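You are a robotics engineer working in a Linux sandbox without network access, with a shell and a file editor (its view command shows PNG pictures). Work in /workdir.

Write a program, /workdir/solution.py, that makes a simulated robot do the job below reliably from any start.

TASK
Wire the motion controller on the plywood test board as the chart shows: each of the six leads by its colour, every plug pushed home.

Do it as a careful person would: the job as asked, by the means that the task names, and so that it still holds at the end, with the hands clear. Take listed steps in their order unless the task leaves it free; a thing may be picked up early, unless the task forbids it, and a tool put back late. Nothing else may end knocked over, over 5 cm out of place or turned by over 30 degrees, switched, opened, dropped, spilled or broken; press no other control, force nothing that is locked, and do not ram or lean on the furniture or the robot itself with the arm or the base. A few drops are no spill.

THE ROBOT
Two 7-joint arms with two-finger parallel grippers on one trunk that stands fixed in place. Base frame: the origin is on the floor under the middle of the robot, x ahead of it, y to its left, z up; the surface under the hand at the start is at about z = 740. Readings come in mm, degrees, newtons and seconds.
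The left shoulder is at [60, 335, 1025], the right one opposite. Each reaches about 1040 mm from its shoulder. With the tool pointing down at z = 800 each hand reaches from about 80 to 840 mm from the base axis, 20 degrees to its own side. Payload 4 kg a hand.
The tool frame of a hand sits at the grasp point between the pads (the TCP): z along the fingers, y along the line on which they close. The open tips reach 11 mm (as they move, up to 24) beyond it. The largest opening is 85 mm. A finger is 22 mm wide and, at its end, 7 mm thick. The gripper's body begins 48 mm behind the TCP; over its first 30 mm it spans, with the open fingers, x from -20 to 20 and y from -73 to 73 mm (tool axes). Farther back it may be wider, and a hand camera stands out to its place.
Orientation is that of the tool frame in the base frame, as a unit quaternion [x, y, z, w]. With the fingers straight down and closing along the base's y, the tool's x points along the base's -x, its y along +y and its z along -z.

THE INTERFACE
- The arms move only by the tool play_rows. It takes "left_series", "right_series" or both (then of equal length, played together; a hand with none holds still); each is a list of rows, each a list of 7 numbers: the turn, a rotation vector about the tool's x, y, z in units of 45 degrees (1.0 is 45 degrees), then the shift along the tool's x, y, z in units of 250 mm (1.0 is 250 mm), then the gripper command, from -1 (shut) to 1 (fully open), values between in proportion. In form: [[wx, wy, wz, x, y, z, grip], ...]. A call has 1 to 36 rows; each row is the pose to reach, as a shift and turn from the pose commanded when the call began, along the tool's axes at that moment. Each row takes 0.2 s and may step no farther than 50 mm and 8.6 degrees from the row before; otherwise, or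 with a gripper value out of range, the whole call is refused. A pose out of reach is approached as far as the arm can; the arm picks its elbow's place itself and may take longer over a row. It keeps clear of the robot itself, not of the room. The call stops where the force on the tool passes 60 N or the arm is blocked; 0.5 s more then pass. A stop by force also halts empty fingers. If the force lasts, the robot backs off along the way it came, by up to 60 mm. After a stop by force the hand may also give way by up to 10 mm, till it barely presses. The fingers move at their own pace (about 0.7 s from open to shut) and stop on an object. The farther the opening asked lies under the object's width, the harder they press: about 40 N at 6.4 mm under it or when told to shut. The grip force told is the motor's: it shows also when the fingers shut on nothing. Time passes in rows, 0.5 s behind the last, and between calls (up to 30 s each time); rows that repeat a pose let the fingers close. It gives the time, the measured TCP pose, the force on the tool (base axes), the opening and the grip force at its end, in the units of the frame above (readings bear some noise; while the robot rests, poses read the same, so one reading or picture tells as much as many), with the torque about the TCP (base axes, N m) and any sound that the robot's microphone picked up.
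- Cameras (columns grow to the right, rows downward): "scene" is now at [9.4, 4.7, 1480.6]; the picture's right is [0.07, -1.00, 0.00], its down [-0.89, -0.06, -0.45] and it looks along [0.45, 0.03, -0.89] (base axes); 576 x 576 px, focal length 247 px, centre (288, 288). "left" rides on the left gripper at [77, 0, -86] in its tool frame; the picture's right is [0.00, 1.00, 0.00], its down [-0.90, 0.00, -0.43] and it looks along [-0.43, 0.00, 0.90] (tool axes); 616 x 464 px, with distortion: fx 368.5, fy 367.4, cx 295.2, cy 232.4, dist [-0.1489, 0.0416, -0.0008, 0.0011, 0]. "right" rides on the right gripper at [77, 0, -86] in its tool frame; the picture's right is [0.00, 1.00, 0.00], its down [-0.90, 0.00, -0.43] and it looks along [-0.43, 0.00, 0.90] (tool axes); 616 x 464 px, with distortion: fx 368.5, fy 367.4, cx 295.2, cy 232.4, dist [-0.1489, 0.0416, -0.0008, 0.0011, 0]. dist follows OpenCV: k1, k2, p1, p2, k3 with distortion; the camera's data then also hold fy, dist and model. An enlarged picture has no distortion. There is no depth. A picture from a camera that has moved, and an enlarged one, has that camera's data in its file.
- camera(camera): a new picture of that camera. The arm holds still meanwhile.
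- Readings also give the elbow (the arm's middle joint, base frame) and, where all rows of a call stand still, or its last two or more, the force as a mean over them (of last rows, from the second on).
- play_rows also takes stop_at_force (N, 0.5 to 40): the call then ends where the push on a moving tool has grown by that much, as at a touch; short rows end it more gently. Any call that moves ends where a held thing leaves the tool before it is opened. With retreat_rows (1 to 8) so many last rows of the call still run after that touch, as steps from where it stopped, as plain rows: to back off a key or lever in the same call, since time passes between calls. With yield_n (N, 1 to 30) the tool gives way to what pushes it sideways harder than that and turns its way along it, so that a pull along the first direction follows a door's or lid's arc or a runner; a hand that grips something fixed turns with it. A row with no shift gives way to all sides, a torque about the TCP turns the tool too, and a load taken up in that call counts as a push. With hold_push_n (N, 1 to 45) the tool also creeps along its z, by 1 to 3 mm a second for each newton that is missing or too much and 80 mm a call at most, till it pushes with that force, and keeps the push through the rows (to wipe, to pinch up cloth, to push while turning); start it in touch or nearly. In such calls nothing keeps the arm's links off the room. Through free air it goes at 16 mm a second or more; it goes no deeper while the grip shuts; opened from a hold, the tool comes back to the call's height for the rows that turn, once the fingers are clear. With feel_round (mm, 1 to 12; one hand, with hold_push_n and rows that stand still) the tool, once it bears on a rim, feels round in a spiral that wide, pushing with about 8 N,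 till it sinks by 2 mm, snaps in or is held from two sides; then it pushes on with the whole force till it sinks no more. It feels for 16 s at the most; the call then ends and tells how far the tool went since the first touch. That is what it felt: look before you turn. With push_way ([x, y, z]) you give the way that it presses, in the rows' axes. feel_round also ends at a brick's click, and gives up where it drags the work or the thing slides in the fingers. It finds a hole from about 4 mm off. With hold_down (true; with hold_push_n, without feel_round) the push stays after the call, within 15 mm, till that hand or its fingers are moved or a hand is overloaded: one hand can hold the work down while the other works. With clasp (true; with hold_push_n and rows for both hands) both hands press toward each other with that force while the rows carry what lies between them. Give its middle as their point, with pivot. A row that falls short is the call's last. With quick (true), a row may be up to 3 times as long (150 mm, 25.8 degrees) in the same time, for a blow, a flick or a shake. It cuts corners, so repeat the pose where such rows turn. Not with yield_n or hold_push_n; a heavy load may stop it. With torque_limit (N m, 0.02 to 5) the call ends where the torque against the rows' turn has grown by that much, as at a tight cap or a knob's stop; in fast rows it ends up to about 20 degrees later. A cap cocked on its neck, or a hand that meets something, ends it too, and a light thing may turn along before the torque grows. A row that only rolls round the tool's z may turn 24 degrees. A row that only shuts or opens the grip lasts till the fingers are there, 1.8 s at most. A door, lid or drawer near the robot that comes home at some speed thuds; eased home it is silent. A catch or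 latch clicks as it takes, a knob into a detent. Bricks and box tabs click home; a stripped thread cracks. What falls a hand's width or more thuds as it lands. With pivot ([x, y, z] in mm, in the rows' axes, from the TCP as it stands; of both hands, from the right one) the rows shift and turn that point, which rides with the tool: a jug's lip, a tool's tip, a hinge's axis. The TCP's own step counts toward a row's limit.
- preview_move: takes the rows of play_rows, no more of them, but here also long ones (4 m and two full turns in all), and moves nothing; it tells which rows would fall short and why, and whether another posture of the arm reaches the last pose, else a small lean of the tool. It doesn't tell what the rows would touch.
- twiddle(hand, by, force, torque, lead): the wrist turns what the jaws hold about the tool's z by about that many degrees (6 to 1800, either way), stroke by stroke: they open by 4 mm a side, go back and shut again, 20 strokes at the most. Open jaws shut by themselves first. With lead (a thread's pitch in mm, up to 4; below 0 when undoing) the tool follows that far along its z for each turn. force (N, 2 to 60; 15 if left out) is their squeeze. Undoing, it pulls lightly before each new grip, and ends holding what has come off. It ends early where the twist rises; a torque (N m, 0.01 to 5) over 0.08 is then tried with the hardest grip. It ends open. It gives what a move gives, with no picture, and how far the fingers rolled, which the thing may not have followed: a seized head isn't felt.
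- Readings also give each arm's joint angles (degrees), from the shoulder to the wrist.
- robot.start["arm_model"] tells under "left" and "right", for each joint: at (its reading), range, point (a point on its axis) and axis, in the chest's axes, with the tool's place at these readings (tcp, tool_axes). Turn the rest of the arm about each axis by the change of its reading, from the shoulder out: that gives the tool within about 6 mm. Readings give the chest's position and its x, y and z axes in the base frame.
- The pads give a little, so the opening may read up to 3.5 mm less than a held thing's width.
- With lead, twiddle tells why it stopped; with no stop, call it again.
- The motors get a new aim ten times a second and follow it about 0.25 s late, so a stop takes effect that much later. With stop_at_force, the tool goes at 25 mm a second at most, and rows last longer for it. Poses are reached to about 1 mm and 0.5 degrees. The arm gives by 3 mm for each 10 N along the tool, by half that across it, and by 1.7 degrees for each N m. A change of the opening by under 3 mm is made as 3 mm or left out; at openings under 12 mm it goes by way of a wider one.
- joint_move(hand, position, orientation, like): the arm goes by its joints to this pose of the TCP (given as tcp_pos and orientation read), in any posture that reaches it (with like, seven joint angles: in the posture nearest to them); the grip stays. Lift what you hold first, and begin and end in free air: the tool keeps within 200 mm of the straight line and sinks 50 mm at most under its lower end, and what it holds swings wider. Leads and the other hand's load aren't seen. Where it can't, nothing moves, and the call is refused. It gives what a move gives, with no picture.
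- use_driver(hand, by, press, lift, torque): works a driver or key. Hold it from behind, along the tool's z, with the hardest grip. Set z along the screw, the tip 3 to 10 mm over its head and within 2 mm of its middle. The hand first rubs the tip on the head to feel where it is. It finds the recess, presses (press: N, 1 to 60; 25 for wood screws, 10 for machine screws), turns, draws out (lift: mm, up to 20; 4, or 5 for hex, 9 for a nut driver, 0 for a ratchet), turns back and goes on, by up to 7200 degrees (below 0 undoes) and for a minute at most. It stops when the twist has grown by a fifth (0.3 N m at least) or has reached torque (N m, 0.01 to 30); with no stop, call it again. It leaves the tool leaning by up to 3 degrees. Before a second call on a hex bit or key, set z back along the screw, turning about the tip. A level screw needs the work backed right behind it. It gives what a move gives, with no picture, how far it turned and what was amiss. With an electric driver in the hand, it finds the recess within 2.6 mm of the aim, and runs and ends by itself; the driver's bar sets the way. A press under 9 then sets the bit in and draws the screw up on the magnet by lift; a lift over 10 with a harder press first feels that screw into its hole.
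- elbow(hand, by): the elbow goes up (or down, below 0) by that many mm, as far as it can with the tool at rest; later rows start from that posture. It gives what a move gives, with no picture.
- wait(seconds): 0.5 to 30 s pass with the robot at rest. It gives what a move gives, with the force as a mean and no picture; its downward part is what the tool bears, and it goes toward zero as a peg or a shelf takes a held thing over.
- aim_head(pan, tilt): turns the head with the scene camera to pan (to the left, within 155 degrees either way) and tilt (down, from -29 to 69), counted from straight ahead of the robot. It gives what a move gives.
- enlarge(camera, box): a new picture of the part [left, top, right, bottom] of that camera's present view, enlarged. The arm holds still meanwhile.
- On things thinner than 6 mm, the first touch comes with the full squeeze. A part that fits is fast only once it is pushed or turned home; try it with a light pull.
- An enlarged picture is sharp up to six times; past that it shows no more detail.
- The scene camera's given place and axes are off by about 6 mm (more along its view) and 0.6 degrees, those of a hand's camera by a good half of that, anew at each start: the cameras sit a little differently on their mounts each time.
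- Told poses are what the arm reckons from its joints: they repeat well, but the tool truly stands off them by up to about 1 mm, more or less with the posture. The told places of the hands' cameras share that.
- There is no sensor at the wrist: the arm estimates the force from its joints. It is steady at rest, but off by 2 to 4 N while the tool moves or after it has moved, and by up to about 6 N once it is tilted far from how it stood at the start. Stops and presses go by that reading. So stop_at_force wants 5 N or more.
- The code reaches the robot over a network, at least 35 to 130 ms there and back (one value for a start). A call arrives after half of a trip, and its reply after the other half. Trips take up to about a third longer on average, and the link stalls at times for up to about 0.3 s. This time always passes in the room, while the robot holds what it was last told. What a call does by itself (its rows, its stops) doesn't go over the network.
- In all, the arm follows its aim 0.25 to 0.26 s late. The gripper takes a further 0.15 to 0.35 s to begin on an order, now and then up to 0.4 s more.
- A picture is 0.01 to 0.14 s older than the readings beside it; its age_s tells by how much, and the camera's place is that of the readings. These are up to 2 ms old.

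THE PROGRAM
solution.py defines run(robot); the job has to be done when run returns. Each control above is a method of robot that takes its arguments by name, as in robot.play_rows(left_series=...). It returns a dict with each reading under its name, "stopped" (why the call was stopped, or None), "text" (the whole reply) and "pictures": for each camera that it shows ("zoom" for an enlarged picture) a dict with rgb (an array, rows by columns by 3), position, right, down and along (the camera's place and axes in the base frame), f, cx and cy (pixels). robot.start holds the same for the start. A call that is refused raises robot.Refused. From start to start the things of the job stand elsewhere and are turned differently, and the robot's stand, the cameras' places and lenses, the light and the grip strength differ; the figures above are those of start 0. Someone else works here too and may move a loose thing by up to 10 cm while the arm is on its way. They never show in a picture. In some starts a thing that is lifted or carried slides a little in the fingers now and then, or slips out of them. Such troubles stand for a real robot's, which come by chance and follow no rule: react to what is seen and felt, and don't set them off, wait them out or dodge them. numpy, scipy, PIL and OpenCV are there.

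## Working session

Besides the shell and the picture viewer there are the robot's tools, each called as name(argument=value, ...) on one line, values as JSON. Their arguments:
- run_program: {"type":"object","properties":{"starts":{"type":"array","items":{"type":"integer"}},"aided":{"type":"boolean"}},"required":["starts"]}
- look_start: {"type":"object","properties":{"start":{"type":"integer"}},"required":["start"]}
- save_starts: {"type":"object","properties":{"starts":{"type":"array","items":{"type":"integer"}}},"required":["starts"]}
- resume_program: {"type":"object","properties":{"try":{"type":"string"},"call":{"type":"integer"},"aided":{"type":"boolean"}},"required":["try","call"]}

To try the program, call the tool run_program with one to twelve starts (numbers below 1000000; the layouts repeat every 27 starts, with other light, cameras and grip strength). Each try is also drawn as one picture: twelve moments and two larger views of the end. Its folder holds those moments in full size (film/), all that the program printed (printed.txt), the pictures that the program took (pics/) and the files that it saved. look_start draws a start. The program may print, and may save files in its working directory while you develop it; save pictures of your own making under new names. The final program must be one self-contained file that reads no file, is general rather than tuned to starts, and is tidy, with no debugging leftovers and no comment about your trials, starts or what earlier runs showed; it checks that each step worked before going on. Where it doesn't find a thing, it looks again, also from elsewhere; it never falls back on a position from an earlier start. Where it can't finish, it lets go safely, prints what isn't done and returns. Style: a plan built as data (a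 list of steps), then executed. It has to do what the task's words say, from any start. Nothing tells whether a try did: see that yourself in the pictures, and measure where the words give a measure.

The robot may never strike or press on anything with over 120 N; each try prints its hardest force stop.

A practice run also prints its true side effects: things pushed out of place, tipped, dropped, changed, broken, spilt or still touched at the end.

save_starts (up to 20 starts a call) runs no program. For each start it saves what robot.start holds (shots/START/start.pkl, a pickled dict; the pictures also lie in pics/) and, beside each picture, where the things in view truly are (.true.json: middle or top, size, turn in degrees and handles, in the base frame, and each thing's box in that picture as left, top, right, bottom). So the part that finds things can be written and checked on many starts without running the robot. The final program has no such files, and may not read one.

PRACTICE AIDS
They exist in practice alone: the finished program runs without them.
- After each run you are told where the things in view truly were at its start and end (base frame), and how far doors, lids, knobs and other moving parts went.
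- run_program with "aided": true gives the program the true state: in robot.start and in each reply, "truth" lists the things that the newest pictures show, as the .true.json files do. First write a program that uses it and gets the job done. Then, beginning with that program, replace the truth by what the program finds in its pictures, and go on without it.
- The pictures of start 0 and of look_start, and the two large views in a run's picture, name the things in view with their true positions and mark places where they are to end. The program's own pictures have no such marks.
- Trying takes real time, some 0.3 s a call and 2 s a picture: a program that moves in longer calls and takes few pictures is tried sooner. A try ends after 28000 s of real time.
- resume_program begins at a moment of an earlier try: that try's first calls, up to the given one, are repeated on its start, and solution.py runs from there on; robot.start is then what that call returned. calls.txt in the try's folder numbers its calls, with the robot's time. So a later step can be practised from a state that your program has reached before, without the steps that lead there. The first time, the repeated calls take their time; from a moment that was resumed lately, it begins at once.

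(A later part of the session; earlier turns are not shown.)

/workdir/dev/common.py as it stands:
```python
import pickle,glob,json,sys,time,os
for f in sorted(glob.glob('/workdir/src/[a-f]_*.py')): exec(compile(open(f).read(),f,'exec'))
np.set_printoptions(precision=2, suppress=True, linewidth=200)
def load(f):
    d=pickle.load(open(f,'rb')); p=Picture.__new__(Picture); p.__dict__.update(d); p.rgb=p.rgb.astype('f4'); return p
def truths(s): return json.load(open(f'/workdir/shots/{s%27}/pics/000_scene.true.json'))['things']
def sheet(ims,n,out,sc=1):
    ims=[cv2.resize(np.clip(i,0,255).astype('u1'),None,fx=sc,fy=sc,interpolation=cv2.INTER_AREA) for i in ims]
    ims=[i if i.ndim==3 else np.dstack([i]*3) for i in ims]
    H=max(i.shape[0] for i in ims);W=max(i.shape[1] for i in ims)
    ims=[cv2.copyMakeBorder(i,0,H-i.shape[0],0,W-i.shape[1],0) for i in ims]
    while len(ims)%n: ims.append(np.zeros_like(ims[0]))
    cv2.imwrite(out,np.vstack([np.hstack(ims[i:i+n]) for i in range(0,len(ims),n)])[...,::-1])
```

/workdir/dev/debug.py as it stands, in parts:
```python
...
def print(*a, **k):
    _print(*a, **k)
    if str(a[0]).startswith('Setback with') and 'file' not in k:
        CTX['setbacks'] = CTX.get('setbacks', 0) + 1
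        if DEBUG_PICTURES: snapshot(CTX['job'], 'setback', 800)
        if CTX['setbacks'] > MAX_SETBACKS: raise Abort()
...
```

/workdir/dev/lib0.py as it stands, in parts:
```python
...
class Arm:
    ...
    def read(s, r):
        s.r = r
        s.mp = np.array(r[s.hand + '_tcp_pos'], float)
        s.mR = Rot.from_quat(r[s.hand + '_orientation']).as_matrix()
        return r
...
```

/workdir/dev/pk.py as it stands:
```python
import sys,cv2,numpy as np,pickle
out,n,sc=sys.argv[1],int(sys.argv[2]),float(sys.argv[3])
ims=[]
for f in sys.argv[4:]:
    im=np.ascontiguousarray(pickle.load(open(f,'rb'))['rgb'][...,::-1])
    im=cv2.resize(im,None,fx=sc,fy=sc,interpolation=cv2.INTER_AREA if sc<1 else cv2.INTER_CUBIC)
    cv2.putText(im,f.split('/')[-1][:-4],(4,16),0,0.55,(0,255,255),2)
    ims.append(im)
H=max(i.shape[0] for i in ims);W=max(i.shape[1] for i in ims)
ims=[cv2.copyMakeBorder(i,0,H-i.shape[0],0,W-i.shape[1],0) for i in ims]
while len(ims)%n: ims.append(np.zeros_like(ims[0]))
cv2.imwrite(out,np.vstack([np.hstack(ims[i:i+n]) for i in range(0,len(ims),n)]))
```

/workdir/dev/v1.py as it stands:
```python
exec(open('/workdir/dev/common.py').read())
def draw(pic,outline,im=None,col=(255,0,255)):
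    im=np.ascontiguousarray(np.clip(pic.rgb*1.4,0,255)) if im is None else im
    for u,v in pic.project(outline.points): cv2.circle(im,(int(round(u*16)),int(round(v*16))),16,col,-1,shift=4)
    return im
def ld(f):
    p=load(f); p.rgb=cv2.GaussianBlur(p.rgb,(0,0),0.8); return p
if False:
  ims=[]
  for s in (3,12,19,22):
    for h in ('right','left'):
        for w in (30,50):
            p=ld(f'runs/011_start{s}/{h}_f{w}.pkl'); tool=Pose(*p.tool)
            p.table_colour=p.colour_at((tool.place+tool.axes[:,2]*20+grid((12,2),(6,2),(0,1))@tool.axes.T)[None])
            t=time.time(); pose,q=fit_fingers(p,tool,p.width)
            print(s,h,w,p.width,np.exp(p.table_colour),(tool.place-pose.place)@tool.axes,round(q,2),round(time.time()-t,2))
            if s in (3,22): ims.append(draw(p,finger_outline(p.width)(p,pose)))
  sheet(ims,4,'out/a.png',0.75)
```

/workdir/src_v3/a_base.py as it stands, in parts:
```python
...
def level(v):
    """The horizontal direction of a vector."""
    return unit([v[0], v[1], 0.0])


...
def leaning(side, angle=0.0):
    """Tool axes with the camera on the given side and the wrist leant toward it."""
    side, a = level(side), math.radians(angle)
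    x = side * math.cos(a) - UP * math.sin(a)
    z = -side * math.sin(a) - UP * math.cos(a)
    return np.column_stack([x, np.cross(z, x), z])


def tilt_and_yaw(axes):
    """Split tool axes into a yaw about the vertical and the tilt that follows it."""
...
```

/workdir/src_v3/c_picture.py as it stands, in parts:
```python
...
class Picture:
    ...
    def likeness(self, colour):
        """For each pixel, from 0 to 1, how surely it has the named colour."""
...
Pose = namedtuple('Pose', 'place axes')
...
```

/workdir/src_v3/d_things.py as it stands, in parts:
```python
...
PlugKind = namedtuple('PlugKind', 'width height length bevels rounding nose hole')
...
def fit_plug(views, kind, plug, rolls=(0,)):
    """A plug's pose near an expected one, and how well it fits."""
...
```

View /workdir/out/a.png

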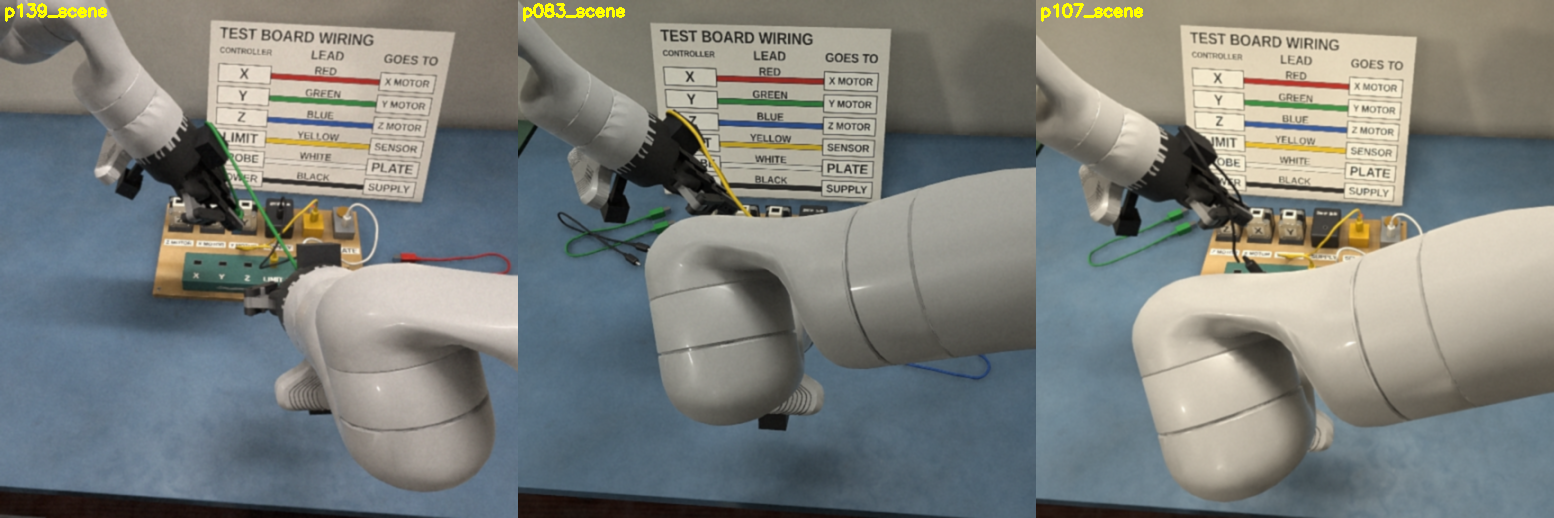

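```bash
cd /workdir && ls runs/017_start22/p0[012]* | tr '\n' ' ' | sed 's#runs/017_start22/##g'; python3 dev/pk.py out/a.png 3 0.85 runs/017_start22/p006_scene.pkl runs/017_start22/p007_right.pkl runs/017_start22/p011_right.pkl; python3 - <<'E'
import pickle
d=pickle.load(open('/workdir/runs/017_start22/p007_right.pkl','rb'))
print(d['tool']); print([(t['name'],t['centre'],t.get('yaw'),t.get('tilt')) for t in d['truth'] if 'plug' in t['name']])
E
```

```text
p001_scene.pkl p002_left.pkl p003_right.pkl p004_right.pkl p005_scene.pkl p006_scene.pkl p007_right.pkl p008_scene.pkl p009_scene.pkl p010_scene.pkl p011_right.pkl p012_scene.pkl p013_scene.pkl p014_scene.pkl p015_right.pkl p016_scene.pkl p017_scene.pkl p018_scene.pkl p019_right.pkl p020_left.pkl p021_left.pkl p022_left.pkl p023_left.pkl p024_left.pkl p025_left.pkl p026_left.pkl p027_left.pkl p028_left.pkl p029_left.pkl (array([ 764.8, -125. ,  850.4]), array([[ 0.49242897,  0.86002868,  0.1336577 ],
       [ 0.86723395, -0.49783292,  0.00822601],
       [ 0.07361381,  0.11186177, -0.99099342]]))
[('red plug', [644.0, -101.0, 747.0], -20.0, 90), ('red plug', [675.0, -99.0, 747.0], -2.0, 90), ('green plug', [730.0, 371.0, 747.0], -159.0, 90), ('green plug', [765.0, 389.0, 747.0], -115.0, 90), ('blue plug', [478.0, -19.0, 747.0], -95.0, 90), ('blue plug', [518.0, -25.0, 747.0], -88.0, 90), ('yellow plug', [471.0, 310.0, 746.0], -124.0, 90), ('yellow plug', [502.0, 285.0, 746.0], -114.0, 90), ('white plug', [752.0, -113.0, 746.0], -124.0, 90), ('white plug', [766.0, -131.0, 746.0], 174.0, 90)]
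```

View /workdir/out/a.png

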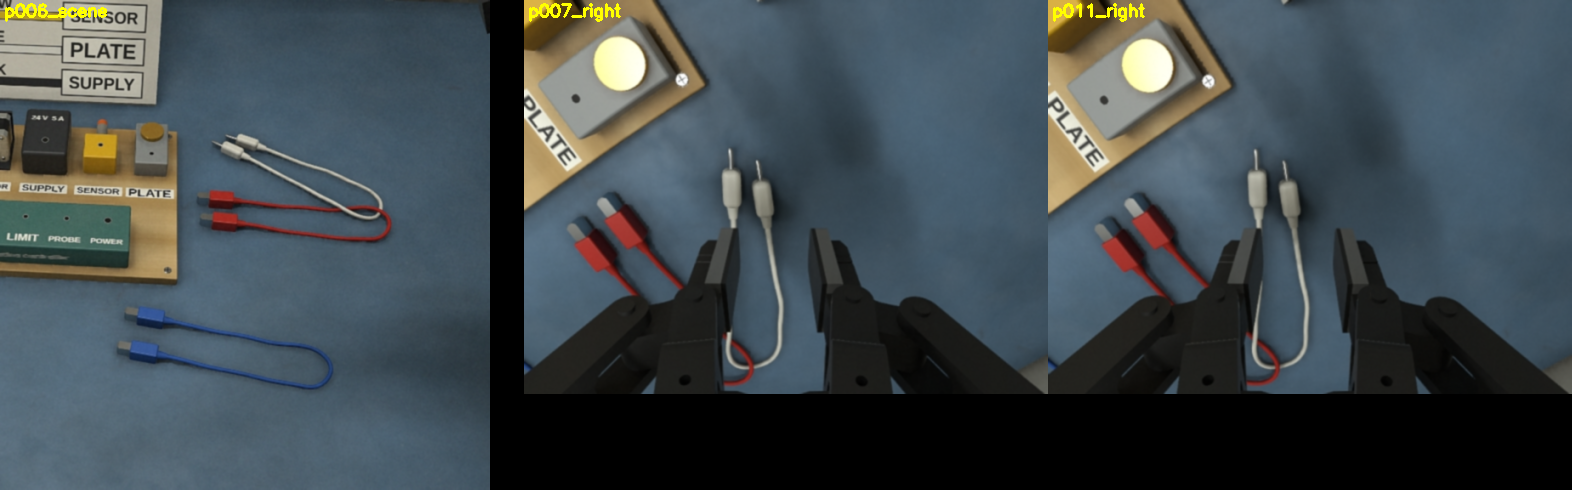

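```bash
cd /workdir && awk '$1>420' runs/017_start5/log.txt | grep -v "moved px\|> withdraw" | cut -c1-170 | sed 's/  */ /g' | tail -32; ls runs/017_start5/p1[01]* runs/017_start5/p09* | tr '\n' ' ' | sed 's#runs/017_start5/##g'
```

```text
 422.8 > gather yellow
 436.8 > pick_up yellow
 436.8 < pick_up None | l [411 142 1130] w11.9 F[0 -1 -2] q[20 12 -11 78 2 91 -153] | r [480 -290 1060] w29.9 F[0 0 1] q[11 15 8 86 -2 79 87]
 436.8 > reach_for_hanging left right yellow
 453.4 spot_hanging [75, 76] q 0.40 d [105. -66.7 31.7] tilt [-18.3 -45.2] 49 yaw -166
 464.9 spot_hanging [78, 79] q 0.61 d [152.7 -81.5 5.3] tilt [ 1. 22.9] 23 yaw -142
 482.7 spot_hanging [81, 82] q 0.42 d [109.1 -67.8 23.6] tilt [-10.9 -35.3] 37 yaw 164
 494.4 spot_hanging [84, 85] q 0.63 d [151.6 -81.4 5.7] tilt [ 1.6 27.3] 27 yaw -161
 513.4 spot_hanging [87, 88] q 0.39 d [ 89.7 -63.9 39.7] tilt [-21.7 -50.1] 55 yaw 171
 525.0 spot_hanging [90, 91] q 0.63 d [153.6 -82.2 4.4] tilt [ 2.3 19.4] 20 yaw -142
 542.5 spot_hanging [93, 94] q 0.38 d [ 90.5 -64.2 39.3] tilt [-20.5 -50.3] 54 yaw 159
 554.8 spot_hanging [96, 97] q 0.62 d [149.2 -81.6 7. ] tilt [ 0.7 28.1] 28 yaw -174
 573.8 spot_hanging [99, 100] q 0.40 d [ 87.7 -62.9 37.5] tilt [-15.3 -47.2] 50 yaw -168
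 584.9 spot_hanging [102, 103] q 0.61 d [151.9 -81.5 5.6] tilt [ 3. 27.5] 28 yaw -162
 584.9 > put_down left
 622.5 SETBACK in reach_for_hanging the yellow plug does not hang free and square | l [481 340 1060] w29.9 F[0 1 -1] q[-7 16 -7 85 2 79 -90] | r [480 -291 1061] w85.3 F
 622.5 SNAP setback pic104
 622.5 > gather yellow
 622.5 > pick_up yellow
 622.5 > find_lead yellow
 622.5 SNAP parked pic105
 622.5 spot_plugs pic106 -> [[0.6810485 <[780. 524.9 745.6] z[-46. -34. 0.] x[ 34. -46. 0.]>] [0.6626068 <[658. 420.7 745.6] z[-29. -50. 0.] x[ 50. -29. 0.]
 622.5 spot_plugs pic107 -> []
 622.5 spot_plugs pic108 -> []
 622.5 spot_plugs pic109 -> [[0.6602147 <[653.5 432.7 745.6] z[-29. -50. 0.] x[ 50. -29. 0.]>]]
 622.5 spot_plugs pic110 -> []
 622.5 spot_plugs pic111 -> [[0.6565361 <[801. 547.6 745.6] z[46. 34. 0.] x[-34. 46. 0.]>] [0.6037403 <[633.3 417.8 745.6] z[-38. -43. 0.] x[ 43. -38. 0.]>]]
 622.5 spot_plugs pic112 -> []
 622.5 SETBACK in find_lead the yellow lead is not to be seen | l [481 340 1060] w29.9 F[0 1 -1] q[-7 16 -7 85 2 79 -90] | r [480 -291 1061] w85.3 F[1 1 2] q[10 15 7 86
 622.5 SNAP setback pic113
 622.5 ABORTED
 622.5 END
p090_right.pkl p091_right.pkl p092_right.pkl p093_right.pkl p094_right.pkl p095_right.pkl p096_right.pkl p097_right.pkl p098_right.pkl p099_right.pkl p100_right.pkl p101_right.pkl p102_right.pkl p103_right.pkl p104_scene.pkl p105_scene.pkl p106_scene.pkl p107_scene.pkl p108_scene.pkl p109_scene.pkl p110_scene.pkl p111_scene.pkl p112_scene.pkl p113_scene.pkl 
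```

```bash
cd /workdir && python3 dev/pk.py out/a.png 3 0.85 runs/017_start5/p078_right.pkl runs/017_start5/p104_scene.pkl runs/017_start5/p106_scene.pkl
```

```text
(no output)
```

View /workdir/out/a.png

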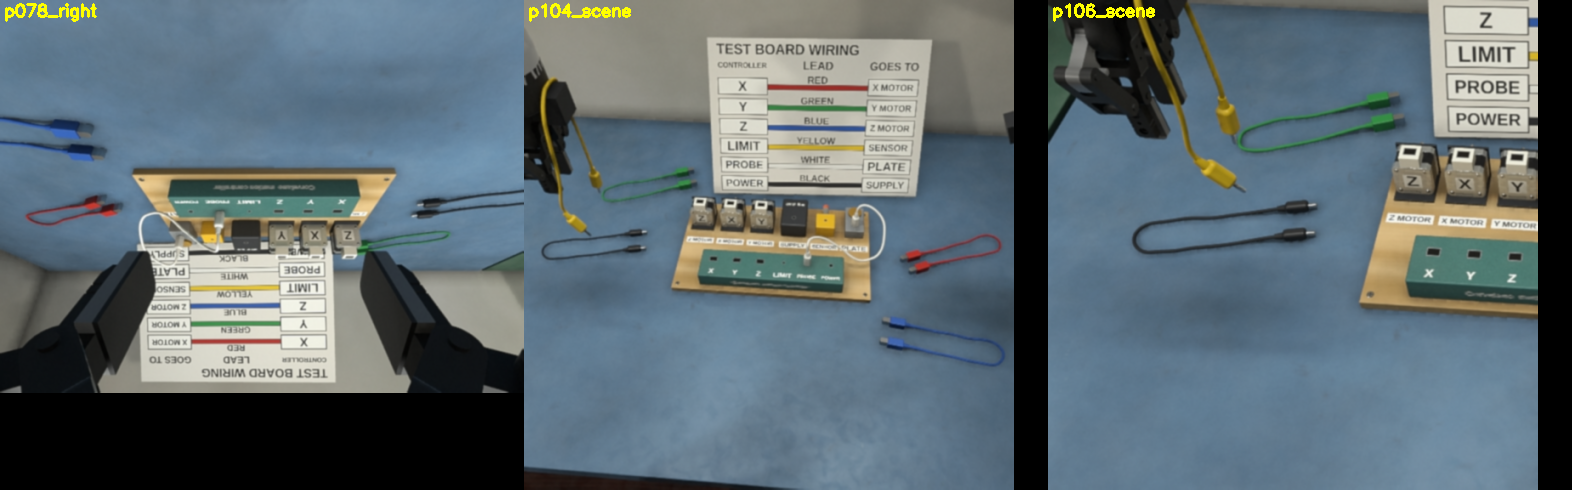

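```bash
cd /workdir && cat dev/y2.py; cat > dev/h2.py <<'E'
exec(open('dev/common.py').read())
np.set_printoptions(precision=1, suppress=True)
cases=[]
for f in sorted(glob.glob('runs/01[57]_*/f*_plug.pkl')):
    d=pickle.load(open(f,'rb'))
    if len(d['pics'])!=4 or d['colour'] not in('white','yellow'): continue
    D=os.path.dirname(f); ps=[load(glob.glob(f'{D}/p{n:03d}_*.pkl')[0]) for n in d['pics']]
    T=[t for t in ps[-1].truth if t['name']==d['colour']+' plug' and np.linalg.norm(t['centre']-d['result'][0])<30]
    if not T or T[0]['tilt']>9: continue
    cases.append((f,d,ps,T[0]))
def yerr(p,T): return (tilt_and_yaw(p.axes)[1]-T['yaw']+45)%90-45
for f,d,ps,T in cases:
    views=[(p,p.likeness(d['colour'])) for p in ps]; kind=PlugKind(*d['kind']); e=Pose(*d['expected']); r=Pose(*d['result'])
    a,qa=fit_plug(views,kind,e,range(-90,90,15))
    b,qb=fit_plug(views[2:],kind,e,range(-90,90,15))
    side=level(ps[-1].place-r.place); ax=leaning(side)
    E=lambda p:(p.place-10.7*p.axes[:,2]-T['centre'])@ax
    print(f[5:-9],d['colour'][0],'old %.2f %3.0f'%(d['q'],yerr(r,T)),E(r),'| wide %.2f %3.0f'%(qa,yerr(a,T)),E(a),'| near %.2f %3.0f'%(qb,yerr(b,T)),E(b),flush=True)
E
time python3 dev/h2.py | sed 's/  */ /g'
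```

```text
exec(open('dev/v1.py').read())
for f in sorted(glob.glob('runs/015_*/f*_plug.pkl')):
    d=pickle.load(open(f,'rb'))
    if d['colour'] not in ('black','white'): continue
    pics=[load(glob.glob(os.path.dirname(f)+f'/p{n:03d}_*.pkl')[0]) for n in d['pics']]
    views=[(p,p.likeness(d['colour'])) for p in pics]
    kind=PlugKind(*d['kind']); e=Pose(*d['expected'])
    if d['args']: r,q=spot_hanging(views,kind,e,*d['args'])
    else: r,q=fit_plug(views,kind,e)
    t,y=tilt_and_yaw(r.axes)
    print(f[5:],d['colour'],len(pics),'old q %.2f new %.2f'%(d['q'],q),'d',r.place-d['result'][0],'tilt',t[:2],'yaw %.0f'%y)
015_start1/f011 y old 0.91 8 [-1.7 1.3 0. ] | wide 0.89 4 [-1.5 1.3 -0.1] | near 0.94 4 [-1.5 1.2 -0.1]
015_start12/f012 w old 0.94 -0 [-1.3 -1.5 -0.1] | wide 0.93 -0 [-1.3 -1.5 -0.1] | near 0.89 -0 [-1.2 -1.5 -0.1]
015_start12/f020 w old 0.79 -0 [-0.2 0.9 -0.9] | wide 0.82 -21 [ 0.5 0.7 -1.3] | near 0.79 -1 [-0.2 0.9 -0.8]
015_start19/f014 w old 0.95 1 [-0.2 1.4 0.3] | wide 0.96 -2 [ 0.2 1.2 -0. ] | near 0.92 1 [-0.1 1.3 0.2]
015_start19/f022 w old 0.89 -4 [1.5 0.6 0.6] | wide 0.91 -2 [1.5 0.6 0.6] | near 0.83 -3 [1.4 0.6 0.5]
015_start2/f015 y old 0.63 2 [-1.1 1.6 -0.2] | wide 0.64 -15 [ 0.2 1.3 -1.2] | near 0.73 2 [-1.2 1.6 -0.2]
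015_start2/f028 y old 0.69 7 [-0.3 0.6 -1.1] | wide 0.85 -2 [-1.5 0.6 0.4] | near 0.82 -2 [-1.4 0.7 0.4]
015_start22/f013 y old 0.88 4 [-2.3 0.6 0.3] | wide 0.88 4 [-2.3 0.6 0.3] | near 0.88 5 [-2.4 0.6 0.4]
015_start3/f013 y old 0.50 7 [ 1.7 -0.4 -0.5] | wide 0.50 -4 [ 1.9 -0.5 -0.8] | near 0.91 5 [ 1.2 -0.3 -0.2]
015_start3/f018 y old 0.64 4 [ 0.7 -0.1 -0.3] | wide 0.81 -2 [ 1.6 -0. -1.4] | near 0.69 8 [ 0.1 0. -0.1]
015_start5/f013 y old 0.92 6 [-0.4 -0.8 1.1] | wide 0.92 6 [-0.4 -0.8 1. ] | near 0.92 6 [-0.3 -0.8 1.1]
015_start9/f014 w old 0.97 1 [-0.9 -0.4 0.9] | wide 0.96 1 [-0.9 -0.4 0.9] | near 0.92 1 [-0.9 -0.4 0.8]
017_start1/f014 w old 0.93 -0 [-2.2 -0.3 -0.1] | wide 0.91 -0 [-2.2 -0.3 -0.2] | near 0.88 -0 [-2.3 -0.2 -0.1]
017_start1/f022 w old 0.96 -3 [-1. 0.9 0.2] | wide 0.97 -4 [-1. 0.9 0.2] | near 0.94 -4 [-0.9 0.9 0.2]
017_start1/f042 y old 0.95 5 [-0.9 1.7 -0.5] | wide 0.95 6 [-0.9 1.7 -0.4] | near 0.95 5 [-0.7 1.7 -0.5]
017_start19/f014 w old 0.94 1 [-0.9 1.3 0.6] | wide 0.94 1 [-0.9 1.3 0.5] | near 0.92 0 [-0.8 1.3 0.4]
017_start19/f022 w old 0.92 -1 [ 0.1 -0. 1.4] | wide 0.93 -4 [-0.2 -0.1 1.5] | near 0.88 -1 [ 0. -0. 1.5]
017_start19/f040 y old 0.82 -9 [0.9 0.5 1.2] | wide 0.83 -8 [1. 0.5 1.2] | near 0.82 -14 [0.6 0.3 1.3]
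017_start19/f051 y old 0.68 -7 [-0.4 0.4 0.5] | wide 0.70 8 [-0.3 1. 0.3] | near 0.64 5 [-0.3 0.9 0.2]
017_start22/f034 w old 0.78 -2 [ 0.8 -0.5 -2.7] | wide 0.97 -2 [-0.3 -0.3 -1.7] | near 0.87 0 [-0.8 -0.2 -1.4]
017_start22/f064 y old 0.92 6 [-1.5 -0.2 -1.3] | wide 0.94 6 [-1.6 -0.2 -1.3] | near 0.92 5 [-1.3 -0.2 -1.4]
017_start22/f080 y old 0.97 3 [-1.4 -0.2 -0.6] | wide 0.98 3 [-1.4 -0.2 -0.6] | near 0.96 3 [-1.4 -0.2 -0.5]
017_start3/f012 w old 0.92 -0 [-0.9 -0.2 -0. ] | wide 0.93 -1 [-0.9 -0.2 -0. ] | near 0.88 -1 [-0.9 -0.2 -0.1]
017_start3/f020 w old 0.90 -3 [ 1.8 -0.1 -0.9] | wide 0.92 -1 [ 1.7 -0.2 -0.8] | near 0.89 -2 [ 1.7 -0.1 -0.8]
017_start3/f040 y old 0.70 -2 [ 0.6 -0.5 -0.2] | wide 0.81 -8 [ 1.8 -0.8 -1.1] | near 0.71 1 [ 0.5 -0.2 0.3]
017_start3/f048 y old 0.91 3 [-1.6 -0.1 1.2] | wide 0.92 3 [-1.6 -0.1 1.2] | near 0.92 3 [-1.8 -0.1 1.3]
017_start4/f012 w old 0.93 3 [-1.1 -0.7 -0.1] | wide 0.93 3 [-1.1 -0.7 -0.1] | near 0.87 3 [-1.1 -0.7 -0.1]
017_start4/f036 w old 0.92 -0 [-0.8 1. 0.3] | wide 0.94 4 [-0.9 1.1 0.3] | near 0.93 4 [-0.9 1.1 0.2]
017_start4/f056 y old 0.68 3 [-0.5 0.6 -1. ] | wide 0.80 -3 [-0. 0.4 -1.4] | near 0.85 6 [-0.7 0.7 -0.9]
017_start4/f069 y old 0.83 -7 [-2.1 -0.3 0.9] | wide 0.83 -4 [-2.2 -0.2 0.9] | near 0.73 -3 [-2.1 -0.1 1.1]
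017_start5/f014 w old 0.51 30 [ 0.2 -1.1 -1. ] | wide 0.69 4 [-0.8 -1.3 0.1] | near 0.89 4 [-0.9 -1.3 -0. ]
017_start5/f026 w old 0.85 -2 [-0.8 -1.3 0.3] | wide 0.89 -1 [-0.7 -1.3 0.3] | near 0.92 -1 [-0.4 -1.3 0.1]
017_start5/f034 w old 0.52 29 [-0.1 -0.7 0.2] | wide 0.82 -17 [ 0.9 -0.8 -0.5] | near 0.78 0 [ 0.1 -0.9 0.5]
017_start5/f041 w old 0.87 -5 [-0.5 -1.4 0.2] | wide 0.87 -4 [-0.5 -1.4 0.1] | near 0.83 -3 [-0.5 -1.4 0. ]
017_start5/f061 y old 0.90 5 [-1.2 -1.2 0.7] | wide 0.89 4 [-1.3 -1.2 0.7] | near 0.89 2 [-1. -1.3 0.7]
017_start5/f069 y old 0.93 3 [-1.8 -0.8 0.4] | wide 0.95 2 [-1.7 -0.9 0.4] | near 0.96 1 [-1.7 -0.9 0.3]
017_start7/f012 w old 0.85 2 [ 0.2 0. -1.3] | wide 0.85 2 [ 0.2 0. -1.4] | near 0.83 2 [ 0.1 0. -1.2]
017_start7/f020 w old 0.81 -2 [ 0.6 0.2 -0.6] | wide 0.82 -2 [ 0.6 0.2 -0.6] | near 0.74 -1 [ 0.4 0.1 -0.6]
017_start7/f040 y old 0.68 1 [ 0.7 -0.1 -0.6] | wide 0.78 0 [ 2.1 -0.5 -1.5] | near 0.72 7 [ 0.5 0. -0.5]
017_start7/f048 y old 0.73 1 [-0.9 0.6 -0.3] | wide 0.76 2 [-0.9 0.6 -0.4] | near 0.80 2 [-0.9 0.6 -0.4]
017_start9/f012 w old 0.95 1 [-0.5 0.1 1.3] | wide 0.97 1 [-0.5 0.1 1.3] | near 0.92 1 [-0.4 0. 1.3]
017_start9/f020 w old 0.86 30 [-0.3 0.5 -0.7] | wide 0.96 -4 [-0.3 0.5 -0.9] | near 0.91 -4 [-0.2 0.5 -0.9]
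real	0m53.883s
user	0m52.146s
sys	0m1.385s
```

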